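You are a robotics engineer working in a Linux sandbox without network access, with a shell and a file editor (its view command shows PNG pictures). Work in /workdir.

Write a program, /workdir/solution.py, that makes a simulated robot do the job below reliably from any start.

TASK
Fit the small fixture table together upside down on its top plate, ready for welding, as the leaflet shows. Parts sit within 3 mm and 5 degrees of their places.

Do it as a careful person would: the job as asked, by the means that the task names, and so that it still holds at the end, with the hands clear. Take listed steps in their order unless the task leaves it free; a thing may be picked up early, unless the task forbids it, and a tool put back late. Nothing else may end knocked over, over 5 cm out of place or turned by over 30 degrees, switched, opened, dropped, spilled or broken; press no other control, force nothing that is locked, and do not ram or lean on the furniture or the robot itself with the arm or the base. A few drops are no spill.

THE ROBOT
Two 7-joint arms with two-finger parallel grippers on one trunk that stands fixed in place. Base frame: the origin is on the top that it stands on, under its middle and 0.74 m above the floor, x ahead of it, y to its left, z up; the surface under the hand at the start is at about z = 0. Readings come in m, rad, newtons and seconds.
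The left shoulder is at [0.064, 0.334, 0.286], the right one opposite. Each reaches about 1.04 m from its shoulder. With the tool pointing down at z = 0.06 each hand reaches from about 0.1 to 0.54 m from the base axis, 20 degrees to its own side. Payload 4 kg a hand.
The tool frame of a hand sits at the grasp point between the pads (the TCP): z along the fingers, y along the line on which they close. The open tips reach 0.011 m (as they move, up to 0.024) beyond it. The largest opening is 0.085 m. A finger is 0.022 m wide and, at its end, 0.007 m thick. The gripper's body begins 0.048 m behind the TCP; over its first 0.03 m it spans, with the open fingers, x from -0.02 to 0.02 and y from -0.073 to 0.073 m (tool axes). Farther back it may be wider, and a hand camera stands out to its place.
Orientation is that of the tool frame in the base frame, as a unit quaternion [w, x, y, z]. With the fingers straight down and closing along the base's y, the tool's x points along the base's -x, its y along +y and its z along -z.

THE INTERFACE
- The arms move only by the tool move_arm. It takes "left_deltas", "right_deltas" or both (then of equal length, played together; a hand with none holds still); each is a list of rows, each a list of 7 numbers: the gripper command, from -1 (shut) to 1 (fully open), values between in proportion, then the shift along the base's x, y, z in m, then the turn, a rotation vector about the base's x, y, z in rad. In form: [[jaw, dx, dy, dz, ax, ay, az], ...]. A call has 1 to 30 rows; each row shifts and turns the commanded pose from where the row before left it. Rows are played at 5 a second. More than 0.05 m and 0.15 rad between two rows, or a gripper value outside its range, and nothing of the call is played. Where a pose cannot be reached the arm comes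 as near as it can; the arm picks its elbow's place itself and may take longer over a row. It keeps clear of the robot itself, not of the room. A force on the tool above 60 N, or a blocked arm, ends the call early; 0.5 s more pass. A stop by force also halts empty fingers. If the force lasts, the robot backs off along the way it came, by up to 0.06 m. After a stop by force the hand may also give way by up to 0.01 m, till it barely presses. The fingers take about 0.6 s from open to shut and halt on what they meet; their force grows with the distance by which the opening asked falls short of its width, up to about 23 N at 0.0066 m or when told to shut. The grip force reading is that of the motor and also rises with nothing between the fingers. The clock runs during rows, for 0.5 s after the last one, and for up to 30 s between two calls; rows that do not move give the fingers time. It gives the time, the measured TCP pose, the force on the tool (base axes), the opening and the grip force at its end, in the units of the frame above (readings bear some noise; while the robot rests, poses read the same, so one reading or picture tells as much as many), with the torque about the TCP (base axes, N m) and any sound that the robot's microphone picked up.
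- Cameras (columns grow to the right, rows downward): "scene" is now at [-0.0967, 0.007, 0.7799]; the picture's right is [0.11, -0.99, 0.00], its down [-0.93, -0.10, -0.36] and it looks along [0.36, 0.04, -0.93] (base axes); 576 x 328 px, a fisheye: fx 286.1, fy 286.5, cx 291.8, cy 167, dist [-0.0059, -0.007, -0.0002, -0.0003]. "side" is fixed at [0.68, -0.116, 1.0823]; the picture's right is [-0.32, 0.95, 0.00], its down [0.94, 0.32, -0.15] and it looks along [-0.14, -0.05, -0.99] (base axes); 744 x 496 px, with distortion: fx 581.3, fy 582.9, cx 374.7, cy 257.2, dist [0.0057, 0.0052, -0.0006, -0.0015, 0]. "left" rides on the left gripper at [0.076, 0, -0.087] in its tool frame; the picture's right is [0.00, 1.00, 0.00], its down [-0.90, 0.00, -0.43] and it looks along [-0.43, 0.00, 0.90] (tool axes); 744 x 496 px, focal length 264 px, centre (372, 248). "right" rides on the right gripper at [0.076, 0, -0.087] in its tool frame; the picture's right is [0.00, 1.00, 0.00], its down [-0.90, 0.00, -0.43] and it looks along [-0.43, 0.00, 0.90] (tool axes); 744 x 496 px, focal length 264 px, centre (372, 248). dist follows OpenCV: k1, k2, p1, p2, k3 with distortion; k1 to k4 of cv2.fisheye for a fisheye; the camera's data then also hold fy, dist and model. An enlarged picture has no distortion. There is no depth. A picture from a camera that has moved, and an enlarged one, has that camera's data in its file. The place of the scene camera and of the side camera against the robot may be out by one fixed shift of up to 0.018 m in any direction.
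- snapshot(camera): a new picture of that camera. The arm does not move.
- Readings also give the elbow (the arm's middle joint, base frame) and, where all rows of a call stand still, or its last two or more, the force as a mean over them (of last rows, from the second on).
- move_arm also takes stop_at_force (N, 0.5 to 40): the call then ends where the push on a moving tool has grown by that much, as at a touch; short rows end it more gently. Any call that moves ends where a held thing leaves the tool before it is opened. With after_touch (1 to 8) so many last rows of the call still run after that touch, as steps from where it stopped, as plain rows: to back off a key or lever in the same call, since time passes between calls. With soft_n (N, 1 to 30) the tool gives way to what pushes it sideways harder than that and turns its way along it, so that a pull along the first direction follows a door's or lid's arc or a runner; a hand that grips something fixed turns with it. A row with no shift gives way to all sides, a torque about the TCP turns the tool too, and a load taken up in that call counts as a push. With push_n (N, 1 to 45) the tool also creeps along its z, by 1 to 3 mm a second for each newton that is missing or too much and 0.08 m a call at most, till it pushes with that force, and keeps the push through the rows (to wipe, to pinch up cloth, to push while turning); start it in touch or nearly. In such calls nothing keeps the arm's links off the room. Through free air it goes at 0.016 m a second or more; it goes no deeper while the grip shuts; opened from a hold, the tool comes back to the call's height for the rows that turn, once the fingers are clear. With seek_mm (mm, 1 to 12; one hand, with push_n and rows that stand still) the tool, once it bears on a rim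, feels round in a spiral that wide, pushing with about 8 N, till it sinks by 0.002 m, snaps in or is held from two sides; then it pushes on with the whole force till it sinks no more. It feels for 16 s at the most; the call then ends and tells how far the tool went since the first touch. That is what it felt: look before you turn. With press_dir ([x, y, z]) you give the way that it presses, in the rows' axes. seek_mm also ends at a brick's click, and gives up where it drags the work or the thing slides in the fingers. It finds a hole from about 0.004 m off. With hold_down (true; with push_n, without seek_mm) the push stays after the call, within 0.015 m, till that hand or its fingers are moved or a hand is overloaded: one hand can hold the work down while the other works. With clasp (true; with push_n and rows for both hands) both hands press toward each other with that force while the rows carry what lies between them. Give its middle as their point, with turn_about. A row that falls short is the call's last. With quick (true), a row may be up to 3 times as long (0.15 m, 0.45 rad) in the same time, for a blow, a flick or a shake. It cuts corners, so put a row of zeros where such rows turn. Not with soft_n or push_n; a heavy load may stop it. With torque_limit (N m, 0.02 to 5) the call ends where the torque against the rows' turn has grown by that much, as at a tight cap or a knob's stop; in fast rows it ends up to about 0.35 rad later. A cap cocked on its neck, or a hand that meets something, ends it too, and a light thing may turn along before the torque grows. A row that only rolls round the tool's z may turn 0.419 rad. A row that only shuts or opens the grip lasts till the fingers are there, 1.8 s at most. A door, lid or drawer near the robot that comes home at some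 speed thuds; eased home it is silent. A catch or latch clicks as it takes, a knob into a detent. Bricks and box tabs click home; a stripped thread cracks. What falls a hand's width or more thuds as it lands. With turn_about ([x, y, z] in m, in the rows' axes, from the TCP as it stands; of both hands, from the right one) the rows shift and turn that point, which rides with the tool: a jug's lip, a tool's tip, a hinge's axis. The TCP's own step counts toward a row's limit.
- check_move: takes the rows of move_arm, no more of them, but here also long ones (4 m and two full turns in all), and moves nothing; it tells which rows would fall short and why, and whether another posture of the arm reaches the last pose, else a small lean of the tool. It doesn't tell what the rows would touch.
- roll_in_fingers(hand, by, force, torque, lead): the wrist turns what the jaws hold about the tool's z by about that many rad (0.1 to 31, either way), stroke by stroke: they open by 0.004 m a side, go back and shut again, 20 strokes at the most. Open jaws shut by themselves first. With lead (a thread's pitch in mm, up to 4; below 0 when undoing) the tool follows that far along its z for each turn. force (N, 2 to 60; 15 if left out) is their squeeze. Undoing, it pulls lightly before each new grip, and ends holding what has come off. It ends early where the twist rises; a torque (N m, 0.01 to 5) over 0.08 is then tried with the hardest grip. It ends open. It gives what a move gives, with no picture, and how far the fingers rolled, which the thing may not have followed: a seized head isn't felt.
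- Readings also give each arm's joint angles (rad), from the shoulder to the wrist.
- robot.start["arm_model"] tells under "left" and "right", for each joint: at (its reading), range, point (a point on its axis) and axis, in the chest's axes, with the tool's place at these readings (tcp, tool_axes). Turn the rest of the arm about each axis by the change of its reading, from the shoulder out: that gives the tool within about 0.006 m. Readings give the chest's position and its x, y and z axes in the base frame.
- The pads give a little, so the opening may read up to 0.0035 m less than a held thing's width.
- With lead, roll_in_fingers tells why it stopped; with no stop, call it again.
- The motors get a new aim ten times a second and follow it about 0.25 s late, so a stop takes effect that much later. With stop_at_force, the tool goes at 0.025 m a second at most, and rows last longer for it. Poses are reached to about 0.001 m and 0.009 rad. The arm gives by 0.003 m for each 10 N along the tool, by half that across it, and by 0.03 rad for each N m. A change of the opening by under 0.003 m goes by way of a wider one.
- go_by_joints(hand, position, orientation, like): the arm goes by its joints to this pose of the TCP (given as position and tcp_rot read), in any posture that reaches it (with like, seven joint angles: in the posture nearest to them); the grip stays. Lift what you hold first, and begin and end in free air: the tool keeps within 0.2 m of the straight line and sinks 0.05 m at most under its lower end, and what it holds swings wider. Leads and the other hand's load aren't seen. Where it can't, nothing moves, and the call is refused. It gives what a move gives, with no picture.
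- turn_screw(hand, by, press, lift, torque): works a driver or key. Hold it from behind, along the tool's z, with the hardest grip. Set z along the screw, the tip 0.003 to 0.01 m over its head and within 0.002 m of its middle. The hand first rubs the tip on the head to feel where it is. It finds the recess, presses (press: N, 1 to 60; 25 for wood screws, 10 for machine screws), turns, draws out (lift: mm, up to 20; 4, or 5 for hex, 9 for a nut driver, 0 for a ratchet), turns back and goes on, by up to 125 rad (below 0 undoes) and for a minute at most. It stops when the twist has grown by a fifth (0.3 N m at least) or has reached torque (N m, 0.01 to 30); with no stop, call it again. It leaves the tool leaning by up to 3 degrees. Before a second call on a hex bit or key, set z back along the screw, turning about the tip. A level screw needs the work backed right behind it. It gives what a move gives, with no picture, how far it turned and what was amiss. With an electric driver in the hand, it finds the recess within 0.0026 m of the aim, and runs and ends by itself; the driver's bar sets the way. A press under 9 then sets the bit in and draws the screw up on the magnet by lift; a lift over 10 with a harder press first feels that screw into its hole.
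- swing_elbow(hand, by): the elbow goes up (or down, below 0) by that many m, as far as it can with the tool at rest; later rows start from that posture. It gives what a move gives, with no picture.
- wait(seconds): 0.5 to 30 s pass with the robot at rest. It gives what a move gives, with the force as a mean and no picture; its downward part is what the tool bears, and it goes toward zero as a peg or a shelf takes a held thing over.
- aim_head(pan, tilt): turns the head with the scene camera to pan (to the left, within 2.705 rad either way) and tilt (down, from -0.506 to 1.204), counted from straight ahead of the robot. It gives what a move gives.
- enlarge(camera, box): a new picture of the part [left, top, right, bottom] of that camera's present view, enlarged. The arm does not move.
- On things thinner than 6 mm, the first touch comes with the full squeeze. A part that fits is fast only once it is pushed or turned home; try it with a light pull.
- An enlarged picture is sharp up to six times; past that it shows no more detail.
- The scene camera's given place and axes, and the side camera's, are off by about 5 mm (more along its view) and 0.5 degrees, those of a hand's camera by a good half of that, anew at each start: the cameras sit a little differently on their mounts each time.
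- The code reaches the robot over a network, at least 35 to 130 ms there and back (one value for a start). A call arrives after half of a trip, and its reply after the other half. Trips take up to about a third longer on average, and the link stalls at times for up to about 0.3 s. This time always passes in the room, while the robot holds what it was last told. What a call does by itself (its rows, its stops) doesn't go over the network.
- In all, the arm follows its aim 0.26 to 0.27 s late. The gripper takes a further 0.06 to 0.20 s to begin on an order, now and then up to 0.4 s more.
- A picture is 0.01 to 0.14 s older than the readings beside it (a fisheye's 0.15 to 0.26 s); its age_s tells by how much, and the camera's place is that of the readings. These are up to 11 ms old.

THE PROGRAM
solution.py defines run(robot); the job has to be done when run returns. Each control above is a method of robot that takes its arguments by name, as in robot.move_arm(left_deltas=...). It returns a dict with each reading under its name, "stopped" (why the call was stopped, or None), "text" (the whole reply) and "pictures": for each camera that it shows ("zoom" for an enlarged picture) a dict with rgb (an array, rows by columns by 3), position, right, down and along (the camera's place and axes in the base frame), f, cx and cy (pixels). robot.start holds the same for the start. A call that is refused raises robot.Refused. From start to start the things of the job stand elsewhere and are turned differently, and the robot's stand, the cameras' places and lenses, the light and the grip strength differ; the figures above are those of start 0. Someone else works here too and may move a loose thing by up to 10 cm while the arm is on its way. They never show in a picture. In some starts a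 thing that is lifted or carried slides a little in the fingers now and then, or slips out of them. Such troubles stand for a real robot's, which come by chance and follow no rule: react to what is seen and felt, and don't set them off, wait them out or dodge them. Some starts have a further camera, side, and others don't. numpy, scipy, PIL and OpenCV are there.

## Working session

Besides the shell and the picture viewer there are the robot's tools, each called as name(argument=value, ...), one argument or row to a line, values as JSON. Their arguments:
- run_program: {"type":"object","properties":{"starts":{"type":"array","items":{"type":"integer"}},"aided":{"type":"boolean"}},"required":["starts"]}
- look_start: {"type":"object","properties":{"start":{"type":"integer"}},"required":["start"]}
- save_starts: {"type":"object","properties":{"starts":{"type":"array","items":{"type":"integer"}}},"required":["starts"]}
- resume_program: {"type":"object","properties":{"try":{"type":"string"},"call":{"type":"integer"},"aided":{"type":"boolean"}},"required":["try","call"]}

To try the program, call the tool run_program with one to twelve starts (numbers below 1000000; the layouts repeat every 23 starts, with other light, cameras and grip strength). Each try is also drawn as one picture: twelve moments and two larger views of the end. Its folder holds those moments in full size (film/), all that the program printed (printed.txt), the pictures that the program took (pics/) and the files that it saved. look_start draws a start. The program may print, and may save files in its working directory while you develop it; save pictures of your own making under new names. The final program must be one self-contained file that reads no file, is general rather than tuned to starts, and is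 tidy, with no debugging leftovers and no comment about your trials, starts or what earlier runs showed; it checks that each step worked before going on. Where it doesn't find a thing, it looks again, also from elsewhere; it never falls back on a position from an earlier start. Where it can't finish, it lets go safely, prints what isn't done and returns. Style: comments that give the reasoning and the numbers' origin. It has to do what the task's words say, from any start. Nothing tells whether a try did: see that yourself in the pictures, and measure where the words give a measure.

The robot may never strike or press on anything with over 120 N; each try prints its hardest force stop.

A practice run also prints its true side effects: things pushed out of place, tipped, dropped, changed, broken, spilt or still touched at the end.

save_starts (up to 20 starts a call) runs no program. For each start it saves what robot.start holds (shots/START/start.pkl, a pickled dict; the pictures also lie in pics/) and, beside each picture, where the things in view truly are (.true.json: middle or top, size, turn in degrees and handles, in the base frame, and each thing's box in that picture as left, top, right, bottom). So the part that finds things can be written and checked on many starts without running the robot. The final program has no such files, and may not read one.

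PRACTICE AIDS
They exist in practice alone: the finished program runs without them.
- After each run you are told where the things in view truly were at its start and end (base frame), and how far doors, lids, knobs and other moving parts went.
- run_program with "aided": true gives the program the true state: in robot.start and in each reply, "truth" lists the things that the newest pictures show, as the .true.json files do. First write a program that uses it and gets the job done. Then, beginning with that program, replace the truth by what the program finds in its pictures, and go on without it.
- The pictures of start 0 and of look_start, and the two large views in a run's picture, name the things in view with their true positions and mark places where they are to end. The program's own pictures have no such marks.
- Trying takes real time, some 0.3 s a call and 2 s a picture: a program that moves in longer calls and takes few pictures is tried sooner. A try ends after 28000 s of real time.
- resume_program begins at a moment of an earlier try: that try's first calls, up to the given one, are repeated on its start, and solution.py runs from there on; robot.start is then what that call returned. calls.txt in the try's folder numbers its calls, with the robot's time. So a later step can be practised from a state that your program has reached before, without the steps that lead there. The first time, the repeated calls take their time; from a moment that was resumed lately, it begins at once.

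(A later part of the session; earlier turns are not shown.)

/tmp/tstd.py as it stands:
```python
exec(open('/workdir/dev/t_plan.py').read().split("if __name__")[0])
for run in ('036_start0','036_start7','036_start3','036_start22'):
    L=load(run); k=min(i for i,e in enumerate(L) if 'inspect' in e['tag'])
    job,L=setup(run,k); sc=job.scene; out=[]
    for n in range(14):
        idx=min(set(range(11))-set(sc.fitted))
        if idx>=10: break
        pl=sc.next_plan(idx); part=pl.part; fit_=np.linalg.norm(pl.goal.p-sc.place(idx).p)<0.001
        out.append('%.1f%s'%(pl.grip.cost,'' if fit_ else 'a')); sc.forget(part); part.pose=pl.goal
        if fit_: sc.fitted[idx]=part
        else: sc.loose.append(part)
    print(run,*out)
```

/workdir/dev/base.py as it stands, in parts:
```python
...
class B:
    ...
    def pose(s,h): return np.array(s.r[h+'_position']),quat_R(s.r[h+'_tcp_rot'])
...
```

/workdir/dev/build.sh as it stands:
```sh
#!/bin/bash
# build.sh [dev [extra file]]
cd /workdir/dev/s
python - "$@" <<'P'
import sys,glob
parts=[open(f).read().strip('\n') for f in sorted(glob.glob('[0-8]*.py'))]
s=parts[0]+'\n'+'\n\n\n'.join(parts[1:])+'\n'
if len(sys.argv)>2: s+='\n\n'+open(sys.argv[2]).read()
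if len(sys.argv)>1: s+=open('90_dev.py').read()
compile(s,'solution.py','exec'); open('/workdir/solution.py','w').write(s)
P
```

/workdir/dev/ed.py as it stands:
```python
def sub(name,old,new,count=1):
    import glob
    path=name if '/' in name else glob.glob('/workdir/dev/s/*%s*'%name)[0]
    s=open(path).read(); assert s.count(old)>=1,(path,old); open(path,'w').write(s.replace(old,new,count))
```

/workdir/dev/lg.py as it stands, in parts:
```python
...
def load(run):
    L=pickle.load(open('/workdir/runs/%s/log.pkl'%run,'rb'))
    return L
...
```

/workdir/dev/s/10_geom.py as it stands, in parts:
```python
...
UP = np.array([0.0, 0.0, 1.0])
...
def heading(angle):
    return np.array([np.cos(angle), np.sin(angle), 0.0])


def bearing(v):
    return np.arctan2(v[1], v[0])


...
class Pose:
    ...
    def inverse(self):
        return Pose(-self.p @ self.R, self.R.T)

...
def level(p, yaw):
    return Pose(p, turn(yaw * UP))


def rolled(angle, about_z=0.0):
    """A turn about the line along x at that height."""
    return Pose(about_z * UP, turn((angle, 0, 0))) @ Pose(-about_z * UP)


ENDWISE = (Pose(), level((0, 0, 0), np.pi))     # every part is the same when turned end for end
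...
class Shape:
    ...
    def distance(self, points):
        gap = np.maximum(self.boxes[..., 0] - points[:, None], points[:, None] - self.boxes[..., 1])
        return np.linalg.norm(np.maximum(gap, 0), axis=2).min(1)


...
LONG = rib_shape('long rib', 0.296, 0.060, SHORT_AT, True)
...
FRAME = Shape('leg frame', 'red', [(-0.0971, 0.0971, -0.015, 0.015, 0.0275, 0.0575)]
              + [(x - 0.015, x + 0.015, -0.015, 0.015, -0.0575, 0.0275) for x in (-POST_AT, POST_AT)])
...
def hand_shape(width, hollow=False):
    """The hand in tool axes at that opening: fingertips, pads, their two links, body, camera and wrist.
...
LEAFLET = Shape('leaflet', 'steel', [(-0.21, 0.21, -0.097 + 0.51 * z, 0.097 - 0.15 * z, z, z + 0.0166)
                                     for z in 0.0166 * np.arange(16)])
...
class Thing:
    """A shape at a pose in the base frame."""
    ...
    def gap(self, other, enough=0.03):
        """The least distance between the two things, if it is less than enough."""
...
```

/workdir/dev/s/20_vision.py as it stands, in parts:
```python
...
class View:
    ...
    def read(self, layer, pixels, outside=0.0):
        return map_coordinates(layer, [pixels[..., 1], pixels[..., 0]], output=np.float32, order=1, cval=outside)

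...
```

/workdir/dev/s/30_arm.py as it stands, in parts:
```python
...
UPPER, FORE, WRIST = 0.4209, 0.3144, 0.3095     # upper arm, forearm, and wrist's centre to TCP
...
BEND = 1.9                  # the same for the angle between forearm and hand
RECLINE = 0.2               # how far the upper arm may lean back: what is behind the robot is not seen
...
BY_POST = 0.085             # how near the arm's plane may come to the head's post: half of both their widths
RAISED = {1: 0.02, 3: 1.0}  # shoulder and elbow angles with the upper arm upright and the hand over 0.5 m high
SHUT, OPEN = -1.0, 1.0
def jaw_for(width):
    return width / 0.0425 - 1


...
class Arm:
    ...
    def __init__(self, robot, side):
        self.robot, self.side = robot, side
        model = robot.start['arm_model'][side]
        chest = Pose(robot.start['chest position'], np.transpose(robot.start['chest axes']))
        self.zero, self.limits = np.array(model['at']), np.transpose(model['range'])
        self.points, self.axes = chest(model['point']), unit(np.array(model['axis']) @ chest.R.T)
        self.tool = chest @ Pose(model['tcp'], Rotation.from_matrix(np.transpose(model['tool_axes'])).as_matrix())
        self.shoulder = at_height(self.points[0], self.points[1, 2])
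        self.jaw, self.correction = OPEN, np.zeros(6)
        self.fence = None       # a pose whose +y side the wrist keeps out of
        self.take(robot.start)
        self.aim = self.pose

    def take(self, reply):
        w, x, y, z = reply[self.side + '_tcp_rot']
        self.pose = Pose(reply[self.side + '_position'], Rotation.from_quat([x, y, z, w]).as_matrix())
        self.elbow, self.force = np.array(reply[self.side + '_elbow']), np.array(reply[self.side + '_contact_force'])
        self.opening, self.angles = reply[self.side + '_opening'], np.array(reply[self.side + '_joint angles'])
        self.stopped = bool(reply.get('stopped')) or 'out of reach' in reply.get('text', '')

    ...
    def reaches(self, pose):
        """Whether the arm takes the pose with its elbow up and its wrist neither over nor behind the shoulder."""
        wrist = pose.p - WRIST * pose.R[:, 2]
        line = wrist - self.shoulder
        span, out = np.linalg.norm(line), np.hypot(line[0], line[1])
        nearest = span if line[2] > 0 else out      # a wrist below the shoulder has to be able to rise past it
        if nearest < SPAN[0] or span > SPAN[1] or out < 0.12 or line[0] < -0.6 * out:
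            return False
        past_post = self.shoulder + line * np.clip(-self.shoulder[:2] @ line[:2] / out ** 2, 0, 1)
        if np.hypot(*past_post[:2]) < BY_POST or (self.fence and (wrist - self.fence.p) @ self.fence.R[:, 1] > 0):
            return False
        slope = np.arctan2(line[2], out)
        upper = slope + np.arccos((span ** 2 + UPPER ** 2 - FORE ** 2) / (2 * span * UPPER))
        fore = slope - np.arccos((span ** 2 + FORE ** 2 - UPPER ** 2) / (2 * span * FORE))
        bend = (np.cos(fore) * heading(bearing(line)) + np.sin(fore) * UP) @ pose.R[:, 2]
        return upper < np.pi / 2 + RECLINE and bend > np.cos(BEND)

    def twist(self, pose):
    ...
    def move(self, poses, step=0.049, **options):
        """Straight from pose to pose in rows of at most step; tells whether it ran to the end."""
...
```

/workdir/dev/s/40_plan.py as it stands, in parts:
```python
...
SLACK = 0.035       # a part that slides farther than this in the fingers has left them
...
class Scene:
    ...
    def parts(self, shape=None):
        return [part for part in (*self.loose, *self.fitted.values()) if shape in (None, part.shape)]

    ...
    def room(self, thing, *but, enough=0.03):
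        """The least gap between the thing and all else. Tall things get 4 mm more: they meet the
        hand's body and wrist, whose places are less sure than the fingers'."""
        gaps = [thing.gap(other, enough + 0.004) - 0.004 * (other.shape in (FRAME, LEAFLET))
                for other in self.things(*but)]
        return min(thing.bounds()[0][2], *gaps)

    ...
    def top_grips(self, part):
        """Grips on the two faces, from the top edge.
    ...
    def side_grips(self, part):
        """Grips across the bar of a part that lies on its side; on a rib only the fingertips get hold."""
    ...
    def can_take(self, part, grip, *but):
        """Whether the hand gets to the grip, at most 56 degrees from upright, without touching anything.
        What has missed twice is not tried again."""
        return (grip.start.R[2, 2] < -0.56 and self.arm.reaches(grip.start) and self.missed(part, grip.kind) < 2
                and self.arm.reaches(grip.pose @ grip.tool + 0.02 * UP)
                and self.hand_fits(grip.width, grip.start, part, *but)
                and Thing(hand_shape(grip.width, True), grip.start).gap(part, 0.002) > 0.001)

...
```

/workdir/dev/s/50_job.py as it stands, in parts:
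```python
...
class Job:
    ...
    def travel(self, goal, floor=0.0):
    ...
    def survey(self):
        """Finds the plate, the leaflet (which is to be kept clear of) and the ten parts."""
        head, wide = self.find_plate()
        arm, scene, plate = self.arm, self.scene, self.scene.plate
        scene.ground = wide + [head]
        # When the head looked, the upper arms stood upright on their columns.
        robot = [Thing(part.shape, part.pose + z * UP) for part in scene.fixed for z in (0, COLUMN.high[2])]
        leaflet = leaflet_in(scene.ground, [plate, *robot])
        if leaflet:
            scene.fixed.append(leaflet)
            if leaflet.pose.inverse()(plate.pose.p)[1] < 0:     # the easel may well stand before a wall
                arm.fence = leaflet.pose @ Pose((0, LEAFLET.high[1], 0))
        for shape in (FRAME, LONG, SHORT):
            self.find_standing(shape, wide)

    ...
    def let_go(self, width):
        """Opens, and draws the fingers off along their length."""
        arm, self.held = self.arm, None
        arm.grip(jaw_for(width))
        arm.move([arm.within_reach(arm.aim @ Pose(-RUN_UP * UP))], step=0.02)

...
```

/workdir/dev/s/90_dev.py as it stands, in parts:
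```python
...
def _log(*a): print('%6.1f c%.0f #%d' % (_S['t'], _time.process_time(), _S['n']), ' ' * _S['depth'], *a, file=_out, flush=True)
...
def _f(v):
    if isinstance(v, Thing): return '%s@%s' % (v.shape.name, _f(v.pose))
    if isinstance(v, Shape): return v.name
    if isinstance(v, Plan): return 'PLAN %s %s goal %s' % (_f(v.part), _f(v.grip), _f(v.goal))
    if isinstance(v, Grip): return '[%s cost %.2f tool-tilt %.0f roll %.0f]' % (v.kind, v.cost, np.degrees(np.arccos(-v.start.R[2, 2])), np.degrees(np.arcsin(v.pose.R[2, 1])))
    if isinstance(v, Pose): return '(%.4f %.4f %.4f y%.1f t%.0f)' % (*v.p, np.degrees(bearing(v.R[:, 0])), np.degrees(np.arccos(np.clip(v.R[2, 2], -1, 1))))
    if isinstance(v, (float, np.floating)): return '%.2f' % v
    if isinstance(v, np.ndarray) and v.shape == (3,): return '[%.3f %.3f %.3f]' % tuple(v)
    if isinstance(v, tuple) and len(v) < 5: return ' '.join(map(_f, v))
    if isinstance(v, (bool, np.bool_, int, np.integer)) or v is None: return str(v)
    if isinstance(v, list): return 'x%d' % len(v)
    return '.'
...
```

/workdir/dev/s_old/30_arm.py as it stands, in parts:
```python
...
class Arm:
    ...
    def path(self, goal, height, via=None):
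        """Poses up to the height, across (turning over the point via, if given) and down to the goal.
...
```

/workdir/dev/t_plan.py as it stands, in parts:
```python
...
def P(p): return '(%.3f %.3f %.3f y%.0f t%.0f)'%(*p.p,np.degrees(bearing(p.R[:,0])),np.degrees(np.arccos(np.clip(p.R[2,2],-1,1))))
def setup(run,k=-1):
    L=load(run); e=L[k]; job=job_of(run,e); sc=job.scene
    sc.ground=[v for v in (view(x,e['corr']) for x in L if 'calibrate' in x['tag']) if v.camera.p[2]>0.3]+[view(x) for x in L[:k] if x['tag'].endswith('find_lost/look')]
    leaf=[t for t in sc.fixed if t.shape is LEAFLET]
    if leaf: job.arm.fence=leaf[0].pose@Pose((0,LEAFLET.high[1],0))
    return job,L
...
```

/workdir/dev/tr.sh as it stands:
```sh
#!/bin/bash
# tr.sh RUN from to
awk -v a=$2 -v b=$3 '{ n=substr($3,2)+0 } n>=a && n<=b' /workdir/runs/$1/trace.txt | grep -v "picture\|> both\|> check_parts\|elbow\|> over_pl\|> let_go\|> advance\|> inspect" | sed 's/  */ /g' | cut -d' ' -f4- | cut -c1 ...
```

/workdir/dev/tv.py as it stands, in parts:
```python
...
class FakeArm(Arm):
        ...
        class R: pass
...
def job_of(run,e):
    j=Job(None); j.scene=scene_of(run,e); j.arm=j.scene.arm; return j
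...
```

run_program(
  starts=[0,23,31,1,8,18],
  aided=true,
)

```text
start 0: the program ran to its end; ended at 432 s after 336 calls; force stops 0; side effects: none; picture: runs/038_start0/film.png
truly, at the start (base frame, m): long rib middle [0.702, -0.454, 0.024], turned -135.0 degrees; short rib middle [0.249, -0.058, 0.024], turned -135.0 degrees; long rib middle [0.67, -0.422, 0.024], turned -135.0 degrees; short rib middle [0.217, -0.026, 0.024], turned -135.0 degrees; long rib middle [0.638, -0.39, 0.024], turned -135.0 degrees; short rib middle [0.186, 0.005, 0.024], turned -135.0 degrees; long rib middle [0.606, -0.359, 0.024], turned -135.0 degrees; short rib middle [0.154, 0.037, 0.024], turned -135.0 degrees; red leg frame middle [0.559, -0.111, 0.058], turned 121.0 degrees; red leg frame middle [0.299, 0.136, 0.058], turned 120.0 degrees; leaflet middle [0.294, -0.53, 0.133], turned 123.0 degrees; slotted top plate middle [0.414, -0.223, 0.003], turned 135.0 degrees
truly, at the end (base frame, m): long rib middle [0.349, -0.288, 0.021], turned 135.0 degrees; short rib middle [0.486, -0.294, 0.021], turned -135.0 degrees; long rib middle [0.479, -0.157, 0.021], turned 135.0 degrees; short rib middle [0.342, -0.151, 0.021], turned -135.0 degrees; long rib middle [0.374, -0.262, 0.021], turned 135.0 degrees; short rib middle [0.511, -0.319, 0.021], turned -135.0 degrees; long rib middle [0.454, -0.182, 0.021], turned 135.0 degrees; short rib middle [0.317, -0.125, 0.021], turned -135.0 degrees; red leg frame middle [0.498, -0.308, 0.063], turned -135.0 degrees; red leg frame middle [0.329, -0.138, 0.063], turned 45.0 degrees; slotted top plate middle [0.414, -0.223, 0.003], turned 135.0 degrees; leaflet middle [0.294, -0.53, 0.133], turned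 123.0 degrees
All ten parts are seen at their places.

start 23: the program ran to its end; ended at 846 s after 620 calls; force stops 0; side effects: none; picture: runs/038_start23/film.png
truly, at the start (base frame, m): long rib middle [0.702, -0.454, 0.024], turned -135.0 degrees; short rib middle [0.249, -0.058, 0.024], turned -135.0 degrees; long rib middle [0.67, -0.422, 0.024], turned -135.0 degrees; short rib middle [0.217, -0.026, 0.024], turned -135.0 degrees; long rib middle [0.638, -0.39, 0.024], turned -135.0 degrees; short rib middle [0.186, 0.005, 0.024], turned -135.0 degrees; long rib middle [0.606, -0.359, 0.024], turned -135.0 degrees; short rib middle [0.154, 0.037, 0.024], turned -135.0 degrees; red leg frame middle [0.559, -0.111, 0.058], turned 121.0 degrees; red leg frame middle [0.299, 0.136, 0.058], turned 120.0 degrees; leaflet middle [0.294, -0.53, 0.133], turned 123.0 degrees; slotted top plate middle [0.414, -0.223, 0.003], turned 135.0 degrees
truly, at the end (base frame, m): long rib middle [0.349, -0.288, 0.021], turned 135.0 degrees; short rib middle [0.317, -0.126, 0.021], turned 45.0 degrees; long rib middle [0.479, -0.158, 0.021], turned 135.0 degrees; short rib middle [0.486, -0.294, 0.021], turned -135.0 degrees; long rib middle [0.374, -0.263, 0.021], turned 135.0 degrees; short rib middle [0.342, -0.151, 0.021], turned -135.0 degrees; long rib middle [0.454, -0.183, 0.021], turned 135.0 degrees; short rib middle [0.511, -0.32, 0.021], turned -135.0 degrees; red leg frame middle [0.499, -0.307, 0.063], turned -135.0 degrees; red leg frame middle [0.33, -0.139, 0.063], turned 45.0 degrees; slotted top plate middle [0.414, -0.223, 0.003], turned 135.0 degrees; leaflet middle [0.294, -0.534, 0.133], turned 123.0 degrees
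All ten parts are seen at their places.

start 31: the program ran to its end; ended at 960 s after 662 calls; force stops 0; side effects: none; picture: runs/038_start31/film.png
truly, at the start (base frame, m): long rib middle [0.817, 0.175, 0.024], turned -90.0 degrees; short rib middle [0.217, 0.135, 0.024], turned -90.0 degrees; long rib middle [0.772, 0.175, 0.024], turned -90.0 degrees; short rib middle [0.172, 0.135, 0.024], turned -90.0 degrees; long rib middle [0.727, 0.175, 0.024], turned -90.0 degrees; short rib middle [0.127, 0.135, 0.024], turned -90.0 degrees; long rib middle [0.682, 0.175, 0.024], turned -90.0 degrees; short rib middle [0.082, 0.135, 0.024], turned -90.0 degrees; red leg frame middle [0.47, 0.356, 0.058], turned 178.0 degrees; red leg frame middle [0.361, 0.29, 0.058], turned -172.0 degrees; leaflet middle [0.367, -0.143, 0.133], turned 168.0 degrees; slotted top plate middle [0.45, 0.135, 0.003], turned -180.0 degrees
truly, at the end (base frame, m): long rib middle [0.451, 0.043, 0.021], turned 0.0 degrees; short rib middle [0.279, 0.134, 0.002], turned -91.0 degrees; long rib middle [0.451, 0.227, 0.021], turned -180.0 degrees; short rib middle [0.285, 0.134, 0.007], turned -90.0 degrees; long rib middle [0.451, 0.192, 0.021], turned 0.0 degrees; short rib middle [0.35, 0.135, 0.021], turned 90.0 degrees; long rib middle [0.451, 0.079, 0.021], turned 0.0 degrees; short rib middle [0.552, 0.135, 0.021], turned 90.0 degrees; red leg frame middle [0.47, 0.356, 0.058], turned 178.0 degrees; red leg frame middle [0.616, -0.01, 0.058], turned -180.0 degrees; slotted top plate middle [0.451, 0.135, 0.003], turned 180.0 degrees; leaflet middle [0.367, -0.143, 0.133], turned 168.0 degrees
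Not done: no short rib is found that can be gripped. Not fitted: short rib, short rib, leg frame, leg frame.

start 1: the program ran to its end; ended at 1065 s after 692 calls; force stops 0; side effects: none; picture: runs/038_start1/film.png
truly, at the start (base frame, m): long rib middle [0.817, 0.175, 0.024], turned -90.0 degrees; short rib middle [0.217, 0.135, 0.024], turned -90.0 degrees; long rib middle [0.772, 0.175, 0.024], turned -90.0 degrees; short rib middle [0.172, 0.135, 0.024], turned -90.0 degrees; long rib middle [0.728, 0.175, 0.024], turned -90.0 degrees; short rib middle [0.127, 0.135, 0.024], turned -90.0 degrees; long rib middle [0.683, 0.175, 0.024], turned -90.0 degrees; short rib middle [0.083, 0.135, 0.024], turned -90.0 degrees; red leg frame middle [0.545, 0.317, 0.058], turned 167.0 degrees; red leg frame middle [0.238, 0.312, 0.058], turned -15.0 degrees; leaflet middle [0.536, -0.139, 0.133], turned -176.0 degrees; slotted top plate middle [0.45, 0.135, 0.003], turned -180.0 degrees
truly, at the end (base frame, m): long rib middle [0.45, 0.227, 0.021], turned 180.0 degrees; short rib middle [0.349, 0.135, 0.021], turned -90.0 degrees; long rib middle [0.45, 0.043, 0.021], turned -180.0 degrees; short rib middle [0.552, 0.135, 0.021], turned -90.0 degrees; long rib middle [0.45, 0.191, 0.021], turned 0.0 degrees; short rib middle [0.313, 0.135, 0.021], turned -90.0 degrees; long rib middle [0.45, 0.079, 0.021], turned 0.0 degrees; short rib middle [0.587, 0.135, 0.021], turned -90.0 degrees; red leg frame middle [0.331, 0.134, 0.063], turned 90.0 degrees; red leg frame middle [0.57, 0.136, 0.063], turned -90.0 degrees; slotted top plate middle [0.45, 0.135, 0.003], turned -180.0 degrees; leaflet middle [0.536, -0.139, 0.133], turned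 -176.0 degrees
All ten parts are seen at their places.

start 8: the program ran to its end; ended at 696 s after 500 calls; force stops 0; side effects: none; picture: runs/038_start8/film.png
truly, at the start (base frame, m): long rib middle [0.817, 0.175, 0.024], turned -90.0 degrees; short rib middle [0.217, 0.135, 0.024], turned -90.0 degrees; long rib middle [0.772, 0.175, 0.024], turned -90.0 degrees; short rib middle [0.172, 0.135, 0.024], turned -90.0 degrees; long rib middle [0.727, 0.175, 0.024], turned -90.0 degrees; short rib middle [0.127, 0.135, 0.024], turned -90.0 degrees; long rib middle [0.682, 0.175, 0.024], turned -90.0 degrees; short rib middle [0.082, 0.135, 0.024], turned -90.0 degrees; red leg frame middle [0.47, 0.356, 0.058], turned 178.0 degrees; red leg frame middle [0.361, 0.29, 0.058], turned -172.0 degrees; leaflet middle [0.367, -0.143, 0.133], turned 168.0 degrees; slotted top plate middle [0.45, 0.135, 0.003], turned -180.0 degrees
truly, at the end (base frame, m): long rib middle [0.45, 0.227, 0.021], turned -180.0 degrees; short rib middle [0.349, 0.135, 0.021], turned -90.0 degrees; long rib middle [0.45, 0.043, 0.021], turned 0.0 degrees; short rib middle [0.552, 0.135, 0.021], turned -90.0 degrees; long rib middle [0.45, 0.191, 0.021], turned 0.0 degrees; short rib middle [0.313, 0.135, 0.021], turned -90.0 degrees; long rib middle [0.45, 0.078, 0.021], turned 0.0 degrees; short rib middle [0.587, 0.135, 0.021], turned 90.0 degrees; red leg frame middle [0.331, 0.134, 0.063], turned 90.0 degrees; red leg frame middle [0.57, 0.135, 0.063], turned 90.0 degrees; slotted top plate middle [0.45, 0.135, 0.003], turned 180.0 degrees; leaflet middle [0.367, -0.143, 0.133], turned 168.0 degrees
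All ten parts are seen at their places.

start 18: the program ran to its end; ended at 863 s after 652 calls; force stops 0; side effects: none; picture: runs/038_start18/film.png
truly, at the start (base frame, m): long rib middle [0.817, 0.175, 0.024], turned -90.0 degrees; short rib middle [0.217, 0.135, 0.024], turned -90.0 degrees; long rib middle [0.772, 0.175, 0.024], turned -90.0 degrees; short rib middle [0.172, 0.135, 0.024], turned -90.0 degrees; long rib middle [0.728, 0.175, 0.024], turned -90.0 degrees; short rib middle [0.127, 0.135, 0.024], turned -90.0 degrees; long rib middle [0.683, 0.175, 0.024], turned -90.0 degrees; short rib middle [0.083, 0.135, 0.024], turned -90.0 degrees; red leg frame middle [0.516, 0.304, 0.058], turned -162.0 degrees; red leg frame middle [0.239, 0.319, 0.058], turned 21.0 degrees; leaflet middle [0.514, -0.188, 0.133], turned 178.0 degrees; slotted top plate middle [0.45, 0.135, 0.003], turned -180.0 degrees
truly, at the end (base frame, m): long rib middle [0.45, 0.227, 0.021], turned 180.0 degrees; short rib middle [0.349, 0.135, 0.021], turned -90.0 degrees; long rib middle [0.45, 0.043, 0.021], turned 0.0 degrees; short rib middle [0.551, 0.135, 0.021], turned -90.0 degrees; long rib middle [0.45, 0.192, 0.021], turned 180.0 degrees; short rib middle [0.313, 0.135, 0.021], turned -90.0 degrees; long rib middle [0.45, 0.079, 0.021], turned 0.0 degrees; short rib middle [0.587, 0.135, 0.021], turned -90.0 degrees; red leg frame middle [0.33, 0.136, 0.063], turned -90.0 degrees; red leg frame middle [0.57, 0.136, 0.063], turned -90.0 degrees; slotted top plate middle [0.45, 0.135, 0.003], turned 180.0 degrees; leaflet middle [0.514, -0.188, 0.133], turned 178.0 degrees
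All ten parts are seen at their places.
```

```bash
cd /workdir; grep -h "CORNER\|cornered" runs/038_start{0,23}/trace.txt | cut -c1-140 | head; echo; grep "HOOK\|! advance\|< next_plan\|< pick\|< note\|plan_for\|< drag" runs/038_start31/trace.txt | sed 's/  */ /g' | cut -d' ' -f3- | sed 's/tool-tilt/tt/; s/short rib/S/g; s/long rib/L/g; s/ cpu.*//' | cut -c1-130 | tail -24; grep -h MOVED runs/038_*/trace.txt | cut -c1-120
```

```text
  47.5 c10 #31   CORNER (0.2039 -0.1120 0.1000 y-99.1 t90) False

c86 #325 < next_plan PLAN S@(0.1722 0.1348 0.0232 y90.0 t0) [top cost 0.30 tt 9 roll 0] goal (0.3484 0.1347 0.0209 y-89.9 t0)
c87 #334 < pick True vs truth [ 0.1 0.6 -0.7] yaw 0.1 tilt 0.2/0
c87 #335 HOOK short 5/7
c87 #336 ! advance Dropped() [([0.276, 0.134, 0.002], -92.0, 90), ([0.278, 0.134, 0.006], -89.0, 90), ([0.127, 0.135, 0.024], -90.
c99 #366 < next_plan PLAN S@(0.1272 0.1348 0.0234 y90.0 t0) [top cost 0.40 tt 11 roll 0] goal (0.3487 0.1348 0.0208 y-90.0 t0)
c100 #375 < pick True vs truth [ 0.7 -0.5 -0.1] yaw 0.2 tilt 0.1/0
c100 #376 HOOK short 6/8
c100 #377 ! advance Dropped() [([0.276, 0.134, 0.002], -92.0, 90), ([0.278, 0.134, 0.006], -89.0, 90), ([0.27, 0.137, 0.01], -92.0
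c116 #422 < note S@(0.2710 0.1368 0.0112 y88.2 t85) loose
c118 #427 < next_plan PLAN S@(0.2710 0.1368 0.0112 y88.2 t85) [side cost 0.00 tt 5 roll -85] goal (0.7502 0.1747 0.0200 y90.0 t90)
c120 #442 < pick True vs truth [0.4 0.7 0.2] yaw -0.1 tilt 87.7/90
c133 #477 < note S@(0.2773 0.1336 0.0059 y90.6 t90) loose
c137 #485 < next_plan PLAN S@(0.7502 0.1747 0.0200 y90.0 t90) [top cost 7.00 tt 50 roll 50] goal (0.3486 0.1344 0.0208 y-89.9 t0)
c137 #502 < pick True vs truth [0.7 6.2 5.7] yaw 0.0 tilt 49.9/50
c146 #563 < next_plan PLAN S@(0.2773 0.1336 0.0059 y90.6 t90) [side cost 1.00 tt 6 roll 84] goal (0.7502 0.1747 0.0200 y-90.0 t90)
c149 #576 ! advance Dropped() [([0.279, 0.134, 0.002], -91.0, 90), ([0.285, 0.134, 0.006], -90.0, 92), ([0.35, 0.135, 0.021], 90.0
c156 #589 < note S@(0.2851 0.1341 0.0075 y90.2 t86) loose
c175 #621 < note S@(0.2850 0.1343 0.0056 y90.0 t102) loose
c176 #621 < next_plan PLAN S@(0.0822 0.1348 0.0236 y90.0 t0) [top cost 0.40 tt 11 roll 0] goal (0.5527 0.1349 0.0210 y90.0 t0)
c177 #630 < pick True vs truth [-0.6 -0.3 0.1] yaw 0.2 tilt 0.4/0
c181 #661 < next_plan None
c182 #661 < next_plan None
c184 #661 < next_plan None
c184 #661 ! plan_for GiveUp('no S is found that can be gripped') 
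 828.4 c116 #602       MOVED leaflet [0.294, -0.53, 0.133] [0.294, -0.534, 0.133] 123.0 123.0
```

```bash
cd /workdir; grep "HOOK\|! advance\|< next_plan\|MOVED" runs/038_start23/trace.txt | sed 's/  */ /g' | cut -d' ' -f4- | sed 's/tool-tilt/tt/; s/short rib/S/g; s/long rib/L/g; s/ cpu.*//' | cut -c1-150 | tail -9; python - <<'E'
import pickle,numpy as np
H=pickle.load(open('/workdir/runs/038_start23/hist.pkl','rb'))
last=None
for i,(n,st,r) in enumerate(H):
    for t in r.get('truth') or []:
        if 'leaf' in t['name'] and (i>520): print(i+1,t['centre'],end='; ')
print()
for i,(n,st,r) in enumerate(H):
    if 560<i<603 and n in('move_arm','go_by_joints') : print(i+1,st[-3:],np.round(r['right_position'],3),np.round(r['right_contact_force'],0),(r.get('stopped') or '')[:30]) if np.linalg.norm(r['right_contact_force'])>6 or r.get('stopped') else None
E
```

```text
#524 < next_plan PLAN leg frame@(0.3003 0.1367 0.0577 y119.9 t0) [top cost 0.00 tt 0 roll 0] goal (0.3312 -0.1376 0.0626 y45.0 t0)
#535 HOOK leg f 12/14
#536 ! advance Dropped() [([0.499, -0.307, 0.063], -135.0, 0), ([0.263, -0.055, 0.033], 55.0, 90)]
#549 < next_plan PLAN leg frame@(0.2643 -0.0543 0.0330 y54.7 t90) [side cost 1.80 tt 17 roll -90] goal (0.2493 0.0057 0.0575 y45.4 t0)
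#567 < next_plan PLAN leg frame@(0.2493 0.0057 0.0575 y45.4 t0) [top cost 0.00 tt 0 roll 0] goal (0.3307 -0.1388 0.0625 y45.4 t0)
#577 HOOK leg f 2/7
#578 ! advance Dropped() [([0.499, -0.307, 0.063], -135.0, 0), ([0.256, 0.017, 0.058], 44.0, 0)]
#591 < next_plan PLAN leg frame@(0.2573 0.0178 0.0579 y44.3 t0) [top cost 0.00 tt 0 roll -0] goal (0.3316 -0.1377 0.0626 y45.1 t0)
#602 MOVED leaflet [0.294, -0.53, 0.133] [0.294, -0.534, 0.133] 123.0 123.0
522 [0.294, -0.53, 0.133]; 523 [0.294, -0.53, 0.133]; 524 [0.294, -0.53, 0.133]; 525 [0.294, -0.53, 0.133]; 536 [0.294, -0.53, 0.133]; 537 [0.294, -0.53, 0.133]; 538 [0.294, -0.53, 0.133]; 539 [0.294, -0.53, 0.133]; 540 [0.294, -0.53, 0.133]; 541 [0.294, -0.53, 0.133]; 542 [0.294, -0.53, 0.133]; 602 [0.294, -0.534, 0.133]; 603 [0.294, -0.534, 0.133]; 604 [0.294, -0.534, 0.133]; 605 [0.294, -0.534, 0.133]; 606 [0.294, -0.534, 0.133]; 607 [0.294, -0.534, 0.133]; 608 [0.294, -0.534, 0.133]; 609 [0.294, -0.534, 0.133]; 610 [0.294, -0.534, 0.133]; 611 [0.294, -0.534, 0.133]; 612 [0.294, -0.534, 0.133]; 613 [0.294, -0.534, 0.133]; 614 [0.294, -0.534, 0.133]; 615 [0.294, -0.534, 0.133]; 616 [0.294, -0.534, 0.133]; 617 [0.294, -0.534, 0.133]; 618 [0.294, -0.534, 0.133]; 619 [0.294, -0.534, 0.133]; 620 [0.294, -0.534, 0.133]; 
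565 ['assemble', 'advance', 'set_down'] [0.258 0.002 0.1  ] [-1. -0. -4.] stopped in row 8 (right hand):
```

```bash
cd /workdir; cat > /tmp/tl.py <<'E'
exec(open('/workdir/dev/t_plan.py').read().split("if __name__")[0])
job,L=setup('038_start23',-1); sc=job.scene; leaf=[t for t in sc.fixed if t.shape is LEAFLET][0]; print(P(leaf.pose))
H=pickle.load(open('/workdir/runs/038_start23/hist.pkl','rb'))
for i,(n,st,r) in enumerate(H):
    if 541<i<602 and n in('move_arm','go_by_joints','swing_elbow'):
        a=job.arm; a.take(r); w=a.pose((0,0,-WRIST)); line=np.linspace(w,a.elbow,20); up=np.linspace(a.elbow,a.shoulder,20)
        d=[LEAFLET.distance(leaf.pose.inverse()(x)).min() for x in (line,up)]
        if min(d)<0.16 or n!='move_arm': print(i+1,n[:5],st[-2:],'tcp',a.pose.p,'wrist',w,'elbow',a.elbow,'d',np.round(d,3),'hand',round(Thing(hand_shape(0.05),a.pose).gap(leaf,0.1),3))
E
OMP_NUM_THREADS=1 timeout 280 python /tmp/tl.py; dev/tr.sh 038_start23 558 568 140 | head -20
```

```text
(0.295 -0.528 0.000 y123 t0)
543 move_ ['look', 'travel'] tcp [ 0.23 -0.02  0.22] wrist [0.18 0.02 0.52] elbow [ 0.12 -0.24  0.69] d [0.43 0.09] hand 0.1
547 move_ ['look', 'travel'] tcp [ 0.34 -0.08  0.18] wrist [ 0.46 -0.16  0.45] elbow [ 0.27 -0.32  0.65] d [0.38 0.09] hand 0.1
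551 move_ ['look', 'travel'] tcp [ 0.27 -0.06  0.23] wrist [ 0.32 -0.09  0.53] elbow [ 0.11 -0.26  0.7 ] d [0.4  0.09] hand 0.1
555 move_ ['look', 'travel'] tcp [0.19 0.04 0.18] wrist [0.1  0.18 0.45] elbow [ 0.03 -0.08  0.62] d [0.48 0.09] hand 0.1
559 move_ ['pick', 'travel'] tcp [ 0.24 -0.02  0.09] wrist [0.29 0.06 0.38] elbow [ 0.22 -0.13  0.62] d [0.42 0.09] hand 0.1
560 move_ ['advance', 'pick'] tcp [ 0.23 -0.03  0.04] wrist [0.28 0.05 0.34] elbow [ 0.23 -0.11  0.6 ] d [0.41 0.09] hand 0.1
561 move_ ['advance', 'pick'] tcp [ 0.23 -0.03  0.04] wrist [0.28 0.05 0.34] elbow [ 0.23 -0.11  0.6 ] d [0.41 0.09] hand 0.1
562 move_ ['advance', 'pick'] tcp [ 0.23 -0.03  0.07] wrist [0.28 0.05 0.36] elbow [ 0.22 -0.13  0.61] d [0.41 0.09] hand 0.1
564 move_ ['set_down', 'travel'] tcp [0.26 0.   0.14] wrist [ 0.53 -0.14  0.14] elbow [ 0.46 -0.31  0.39] d [0.32 0.06] hand 0.1
565 move_ ['advance', 'set_down'] tcp [0.26 0.   0.1 ] wrist [ 0.53 -0.14  0.1 ] elbow [ 0.47 -0.3   0.36] d [0.31 0.06] hand 0.1
566 move_ ['set_down', 'let_go'] tcp [0.26 0.   0.1 ] wrist [ 0.53 -0.14  0.1 ] elbow [ 0.47 -0.3   0.36] d [0.32 0.06] hand 0.1
567 move_ ['set_down', 'let_go'] tcp [ 0.3  -0.02  0.1 ] wrist [ 0.57 -0.16  0.1 ] elbow [ 0.47 -0.31  0.35] d [0.3  0.06] hand 0.1
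569 move_ ['look', 'travel'] tcp [0.25 0.01 0.28] wrist [ 0.21 -0.03  0.58] elbow [ 0.1  -0.3   0.71] d [0.43 0.09] hand 0.1
573 move_ ['pick', 'travel'] tcp [0.25 0.01 0.15] wrist [0.25 0.01 0.46] elbow [ 0.16 -0.2   0.67] d [0.41 0.09] hand 0.1
574 move_ ['advance', 'pick'] tcp [0.25 0.01 0.1 ] wrist [0.25 0.01 0.41] elbow [ 0.19 -0.18  0.66] d [0.39 0.09] hand 0.1
575 move_ ['advance', 'pick'] tcp [0.25 0.01 0.1 ] wrist [0.25 0.01 0.41] elbow [ 0.18 -0.18  0.66] d [0.39 0.09] hand 0.1
576 move_ ['advance', 'pick'] tcp [0.25 0.01 0.11] wrist [0.25 0.01 0.41] elbow [ 0.18 -0.18  0.66] d [0.4  0.09] hand 0.1
578 move_ ['hover', 'travel'] tcp [ 0.29 -0.07  0.17] wrist [ 0.29 -0.07  0.48] elbow [ 0.16 -0.26  0.69] d [0.38 0.09] hand 0.1
579 move_ ['assemble'] tcp [ 0.29 -0.07  0.23] wrist [ 0.29 -0.07  0.54] elbow [ 0.13 -0.28  0.7 ] d [0.41 0.09] hand 0.1
581 move_ ['look', 'travel'] tcp [ 0.24 -0.12  0.3 ] wrist [ 0.19 -0.16  0.6 ] elbow [-0.   -0.38  0.7 ] d [0.39 0.09] hand 0.1
585 move_ ['look', 'travel'] tcp [0.24 0.03 0.22] wrist [0.2  0.07 0.52] elbow [ 0.16 -0.2   0.67] d [0.44 0.09] hand 0.1
589 move_ ['look', 'travel'] tcp [ 0.33 -0.06  0.18] wrist [ 0.43 -0.17  0.45] elbow [ 0.28 -0.36  0.65] d [0.36 0.09] hand 0.1
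593 move_ ['look', 'travel'] tcp [0.26 0.02 0.28] wrist [ 0.22 -0.02  0.58] elbow [ 0.1  -0.28  0.7 ] d [0.43 0.09] hand 0.1
597 move_ ['pick', 'travel'] tcp [0.26 0.02 0.15] wrist [0.25 0.02 0.46] elbow [ 0.17 -0.2   0.67] d [0.41 0.09] hand 0.1
598 move_ ['advance', 'pick'] tcp [0.26 0.02 0.1 ] wrist [0.25 0.02 0.41] elbow [ 0.18 -0.17  0.65] d [0.4  0.09] hand 0.1
599 move_ ['advance', 'pick'] tcp [0.26 0.02 0.1 ] wrist [0.25 0.02 0.41] elbow [ 0.18 -0.17  0.65] d [0.4  0.09] hand 0.1
600 move_ ['advance', 'pick'] tcp [0.26 0.02 0.11] wrist [0.26 0.02 0.42] elbow [ 0.19 -0.18  0.66] d [0.4  0.09] hand 0.1
602 move_ ['hover', 'travel'] tcp [ 0.33 -0.14  0.19] wrist [ 0.33 -0.14  0.5 ] elbow [ 0.14 -0.29  0.7 ] d [0.36 0.09] hand 0.1
#560 move ['stop_at_force'] pos-aim [0.7 1.3 0.2] z 42.5 F [-0.7 -0. 0.3] o 51.2 
#562 < pick True vs truth [ 1.2 -0.3 0. ] yaw -0.6 tilt 89.8/90
#562 > set_down (0.2493 0.0057 0.0575 y45.4 t0) 0.05
#565 move ['stop_at_force'] pos-aim [2.1 1. 4.4] z 100.4 F [-0.7 1.2 -3.8] o 30.1 stopped in row 8 (right hand): the force 
#567 < next_plan PLAN leg frame@(0.2493 0.0057 0.0575 y45.4 t0) [top cost 0.00 tool-tilt 0 roll 0] goal (0.3307 -0.1388 0.0625 y45.4 t0) cpu
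```

```bash
cd /workdir; python - <<'E'
exec(open('/workdir/dev/ed.py').read())
sub('arm',"""        self.fence = None       # a pose whose +y side the wrist keeps out of
""","""        self.fence = None       # a pose whose +y side the wrist keeps out of
        self.easel = None       # a thing tall enough to meet the arm's links
""")
sub('arm',"""        bend = (np.cos(fore) * heading(bearing(line)) + np.sin(fore) * UP) @ pose.R[:, 2]
        return upper < np.pi / 2 + RECLINE and bend > np.cos(BEND)
""","""        fore = np.cos(fore) * heading(bearing(line)) + np.sin(fore) * UP
        if upper > np.pi / 2 + RECLINE or fore @ pose.R[:, 2] < np.cos(BEND):
            return False
        return not self.easel or self.links_clear(wrist - FORE * fore, wrist)

    def links_clear(self, elbow, wrist):
        \"\"\"Whether upper arm and forearm pass the easel. The shoulder stays where it is, and the wrist counts as hand.\"\"\"
        points = elbow + np.multiply.outer(np.arange(7) / 8, (self.shoulder - elbow, wrist - elbow)).reshape(-1, 3)
        return self.easel.shape.distance(self.easel.pose.inverse()(points)).min() > LINK
""")
sub('arm',"""RAISED = {""","""LINK = 0.08                 # how near a link's axis may come to a thing: its radius and the elbow's drift
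RAISED = {""")
sub('job',"""            scene.fixed.append(leaflet)
""","""            scene.fixed.append(leaflet)
            arm.easel = leaflet
""")
E
sed -i 's/    if leaf: job.arm.fence=leaf\[0\].pose@Pose((0,LEAFLET.high\[1\],0))/    if leaf: job.arm.fence=leaf[0].pose@Pose((0,LEAFLET.high[1],0)); job.arm.easel=leaf[0]/' dev/t_plan.py; grep -c easel dev/t_plan.py
cat > /tmp/tre.py <<'E'
exec(open('/workdir/dev/t_plan.py').read().split("if __name__")[0])
# which poses that earlier runs really took would now be refused
import os
for d in sorted(glob.glob('/workdir/runs/03[3-8]_*')+glob.glob('/workdir/runs/028_*')):
    run=os.path.basename(d)
    if not os.path.exists(d+'/hist.pkl'): continue
    L=load(run)
    try: job=job_of(run,L[-1])
    except Exception as e: continue
    sc=job.scene; a=job.arm; leaf=[t for t in sc.fixed if t.shape is LEAFLET]
    if not leaf: continue
    bad=[]; least=1
    for i,(n,st,r) in enumerate(pickle.load(open(d+'/hist.pkl','rb'))):
        if n=='move_arm' and 'survey' not in st:
            a.take(r); a.easel=None; before=a.reaches(a.pose); a.easel=leaf[0]
            if before and not a.reaches(a.pose): bad.append((i+1,st[-1]))
            pts=a.elbow+np.multiply.outer(np.arange(7)/8,(a.shoulder-a.elbow,a.pose((0,0,-WRIST))-a.elbow)).reshape(-1,3)
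            least=min(least,LEAFLET.distance(leaf[0].pose.inverse()(pts)).min())
    if bad or least<0.12: print(run,'least %.3f'%least,bad[:8])
t=time.process_time(); [a.reaches(a.pose) for _ in range(2000)]; print((time.process_time()-t)/2000*1e6,'us'); a.easel=None
t=time.process_time(); [a.reaches(a.pose) for _ in range(2000)]; print((time.process_time()-t)/2000*1e6,'us')
E
OMP_NUM_THREADS=1 timeout 500 python /tmp/tre.py;  OMP_NUM_THREADS=1 timeout 280 python /tmp/tstd.py
```

```text
1
028_start46 least 0.077 [(179, 'travel'), (180, 'pick'), (181, 'pick'), (182, 'pick')]
033_start0 least 0.064 [(172, 'travel'), (173, 'pick'), (174, 'pick'), (175, 'pick'), (347, 'travel'), (348, 'pick'), (349, 'pick'), (350, 'pick')]
033_start7 least 0.089 []
036_start0 least 0.075 [(179, 'travel'), (180, 'pick'), (181, 'pick'), (182, 'pick')]
038_start0 least 0.077 [(141, 'travel'), (142, 'pick'), (143, 'pick'), (144, 'pick')]
038_start23 least 0.057 [(148, 'travel'), (149, 'pick'), (150, 'pick'), (151, 'pick')]
46.40457499999995 us
24.57997249999999 us
036_start0 0.0 0.0 0.0 0.8 0.0 0.0 0.0 0.0 0.0 0.0
036_start7 0.0 0.0 0.0 0.0 0.0 0.0 0.0 0.0 0.0 0.0
036_start3 0.0a 0.0 0.0 0.5 2.2 0.1 1.1 0.5 0.5 0.0 0.0
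036_start22 0.4a 0.0 0.0 0.5 2.1 0.2 0.5 0.9 0.4 0.0 0.0
```

```bash
cd /workdir; cat > /tmp/tlk.py <<'E'
exec(open('/workdir/dev/t_plan.py').read().split("if __name__")[0])
for run in ('033_start0','038_start23','028_start46'):
    L=load(run); k=min(i for i,e in enumerate(L) if 'inspect' in e['tag'])
    job,L=setup(run,k); sc=job.scene; far=max(sc.parts(LONG),key=lambda p:p.pose.p[0]); sc.loose=[p for p in sc.loose if p.shape is not LONG or p is far]
    out=[]
    for LINK in (0.0,0.06,0.07,0.08,0.09,0.1,0.11):
        c=[g.cost for g in sc.top_grips(far) if g.cost<1.01 and sc.can_take(far,g)]; out.append((LINK,len(c),round(min(c,default=9),1)))
    print(run,P(job.arm.easel.pose),out)
E
OMP_NUM_THREADS=1 timeout 500 python /tmp/tlk.py | sed 's/np.float64//g'
```

```text
033_start0 (0.292 -0.530 0.000 y123 t0) [(0.0, 407, (0.0)), (0.06, 387, (0.0)), (0.07, 267, (0.0)), (0.08, 48, (0.6)), (0.09, 0, 9), (0.1, 0, 9), (0.11, 0, 9)]
038_start23 (0.295 -0.528 0.000 y123 t0) [(0.0, 402, (0.0)), (0.06, 372, (0.0)), (0.07, 252, (0.0)), (0.08, 32, (0.7)), (0.09, 0, 9), (0.1, 0, 9), (0.11, 0, 9)]
028_start46 (0.293 -0.531 0.000 y123 t0) [(0.0, 407, (0.0)), (0.06, 387, (0.0)), (0.07, 269, (0.0)), (0.08, 52, (0.6)), (0.09, 0, 9), (0.1, 0, 9), (0.11, 0, 9)]
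```

```bash
cd /workdir; python - <<'E'
exec(open('/workdir/dev/ed.py').read())
sub('arm',"LINK = 0.08                 # how near a link's axis may come to a thing: its radius and the elbow's drift","LINK = 0.07                 # how near a link's axis may come to a thing: its radius and 10 mm")
E
cat > dev/hook_corner.py <<'E'
_plan_for = Job.plan_for
_C = []
def plan_for(self, index):
    if index == 9 and not _C:
        sc = self.scene
        fr = Thing(FRAME, level((0.2794, -0.0603, 0.0470), np.radians(62.3)) @ rolled(np.radians(-105)))
        for g in sc.side_grips(fr):
            for end in ENDWISE:
                put = level((0.2193, -0.0902, 0.0575), np.radians(-104.8)) @ end @ g.tool
                if abs(g.cost - 1.6) < 0.01 and np.linalg.norm(put.p - (0.204, -0.112, 0.100)) < 0.003 and self.arm.reaches(put) and not _C:
                    _C.append(1)
                    _log('CORNER', _f(put), sc.room(Thing(hand_shape(0.051), put)))
                    self.arm.jaw = jaw_for(0.03); self.travel(put + SLACK * UP); self.arm.move([put], step=0.005); self.let_go(0.051)
    return _plan_for(self, index)
Job.plan_for = plan_for
E
dev/build.sh dev /workdir/dev/hook_corner.py
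```

```text
(no output)
```

run_program(
  starts=[0],
  aided=true,
)

```text
start 0: the program ran to its end; ended at 560 s after 398 calls; force stops 0; side effects: none; picture: runs/039_start0/film.png
truly, at the start (base frame, m): long rib middle [0.702, -0.454, 0.024], turned -135.0 degrees; short rib middle [0.249, -0.058, 0.024], turned -135.0 degrees; long rib middle [0.67, -0.422, 0.024], turned -135.0 degrees; short rib middle [0.217, -0.026, 0.024], turned -135.0 degrees; long rib middle [0.638, -0.39, 0.024], turned -135.0 degrees; short rib middle [0.186, 0.005, 0.024], turned -135.0 degrees; long rib middle [0.606, -0.359, 0.024], turned -135.0 degrees; short rib middle [0.154, 0.037, 0.024], turned -135.0 degrees; red leg frame middle [0.559, -0.111, 0.058], turned 121.0 degrees; red leg frame middle [0.299, 0.136, 0.058], turned 120.0 degrees; leaflet middle [0.294, -0.53, 0.133], turned 123.0 degrees; slotted top plate middle [0.414, -0.223, 0.003], turned 135.0 degrees
truly, at the end (base frame, m): long rib middle [0.349, -0.288, 0.021], turned 135.0 degrees; short rib middle [0.485, -0.294, 0.021], turned -135.0 degrees; long rib middle [0.479, -0.158, 0.021], turned 135.0 degrees; short rib middle [0.342, -0.151, 0.021], turned -135.0 degrees; long rib middle [0.374, -0.263, 0.021], turned 135.0 degrees; short rib middle [0.511, -0.32, 0.021], turned -135.0 degrees; long rib middle [0.454, -0.183, 0.021], turned 135.0 degrees; short rib middle [0.316, -0.126, 0.021], turned -135.0 degrees; red leg frame middle [0.497, -0.307, 0.063], turned -135.0 degrees; red leg frame middle [0.33, -0.139, 0.063], turned 45.0 degrees; slotted top plate middle [0.414, -0.223, 0.003], turned 135.0 degrees; leaflet middle [0.294, -0.53, 0.133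], turned 123.0 degrees
All ten parts are seen at their places.
```

```bash
cd /workdir; grep -A32 "CORNER" runs/039_start0/trace.txt | grep -v "picture\|> both" | sed 's/  */ /g' | cut -c1-150; grep -c "MOVED\|REFUSED" runs/039_start0/trace.txt; grep "! advance" runs/039_start0/trace.txt | cut -c1-80
```

```text
 467.6 c47 #358 CORNER (0.2039 -0.1120 0.1000 y-99.1 t90) 0.01205781878135836
 467.6 c52 #358 < route legs 5 height 0.255 cpu 5.2
 467.6 c52 #359 CHECK right hand would fall short: row 25, 26 (row 25: the arm would meet the robot's body; short by 0.04 m and 0.0 rad; another postu
 486.5 c52 #361 by joints [ 2.1 0.6 0. 2.3 -2.3 -1.7 -1.4] 
 491.2 c52 #364 > let_go 0.05
 493.9 c52 #366 < next_plan PLAN leg frame@(0.2979 0.1351 0.0576 y119.7 t0) [top cost 0.00 tool-tilt 0 roll 0] goal (0.3282 -0.1396 0.0627 y45.1 t0) c
 493.9 c52 #366 > advance PLAN leg frame@(0.2979 0.1351 0.0576 y119.7 t0) [top cost 0.00 tool-tilt 0 roll 0] goal (0.3282 -0.1396 0.0627 y45.1 t0) 9
 493.9 c52 #366 > inspect PLAN leg frame@(0.2979 0.1351 0.0576 y119.7 t0) [top cost 0.00 tool-tilt 0 roll 0] goal (0.3282 -0.1396 0.0627 y45.1 t0)
 493.9 c59 #366 < route None cpu 6.5
 493.9 c59 #366 > cornered
 493.9 c66 #366 < route None cpu 6.6
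 493.9 c66 #366 < cornered True cpu 6.6
 493.9 c72 #366 < route None cpu 6.0
 516.1 c72 #367 move [] pos-aim [ 0.1 -0.3 -18.3] z 311.7 F [-0.9 0.6 0.2] o 85.5 ['right hand out of reach, approached as far as the arm can: row 12 
 517.0 c72 #368 move [] pos-aim [ 0. -0.4 -18.5] z 311.5 F [ 0.3 -0.1 -0.1] o 85.5 ['right hand out of reach, approached as far as the arm can: row 1 
 528.7 c72 #369 by joints [ 1. 0.4 0. 1.2 -0.2 1.4 1.1] 
 531.0 c72 #372 rest error [ 0.9 -1.1 1.2]
 531.0 c72 #373 < measure 1.00 leg frame@(0.2976 0.1353 0.0577 y119.8 t0) vs truth [ 0.1 1.6 -0.3] yaw -0.2 tilt 0.0/0 1.00 1.00 1.00
 531.0 c72 #373 < inspect True cpu 19.4
 531.0 c72 #373 > pick leg frame@(0.2976 0.1353 0.0577 y119.8 t0) [top cost 0.00 tool-tilt 0 roll 0]
 535.0 c72 #376 move ['stop_at_force'] pos-aim [ 0.1 0.1 -1. ] z 102.2 F [-0.8 -0.1 0.1] o 51.1 
 537.1 c72 #378 < pick True vs truth [ 0.1 0.2 -0.4] yaw -0.4 tilt 0.2/1
 537.1 c72 #378 > seat (0.1192 0.0000 0.0600 y-90.0 t0) True
 537.1 c72 #378 > hover (0.1192 0.0000 0.0600 y-90.0 t0)
 542.4 c73 #381 rest error [ 0.7 -0.7 -1.4]
 542.4 c73 #382 < track_plate True 0.90 0.86 1.00 plate@(0.4127 -0.2237 0.0027 y135.1 t0) vs truth [ 0.4 1.4 -0.3] yaw 0.1 tilt 0.0/0
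 542.4 c73 #382 < hover True 
 545.8 c73 #385 move ['stop_at_force'] pos-aim [-0.6 -0.3 -0.1] z 146.9 F [ 0.2 -0.6 -5.2] o 30.1 
 545.8 c73 #385 > work_in (0.3284 -0.1394 0.1080 y45.1 t180)
 549.6 c73 #387 move ['stop_at_force'] pos-aim [ 0.7 -0.4 3. ] z 108.0 F [-0.8 -0.2 -3.6] o 30.1 stopped in row 9 (right hand): the force 
 549.6 c73 #387 < work_in True vs truth [-0.2 -0.1 -0.3] yaw 0.0 tilt 0.1/0
0
```

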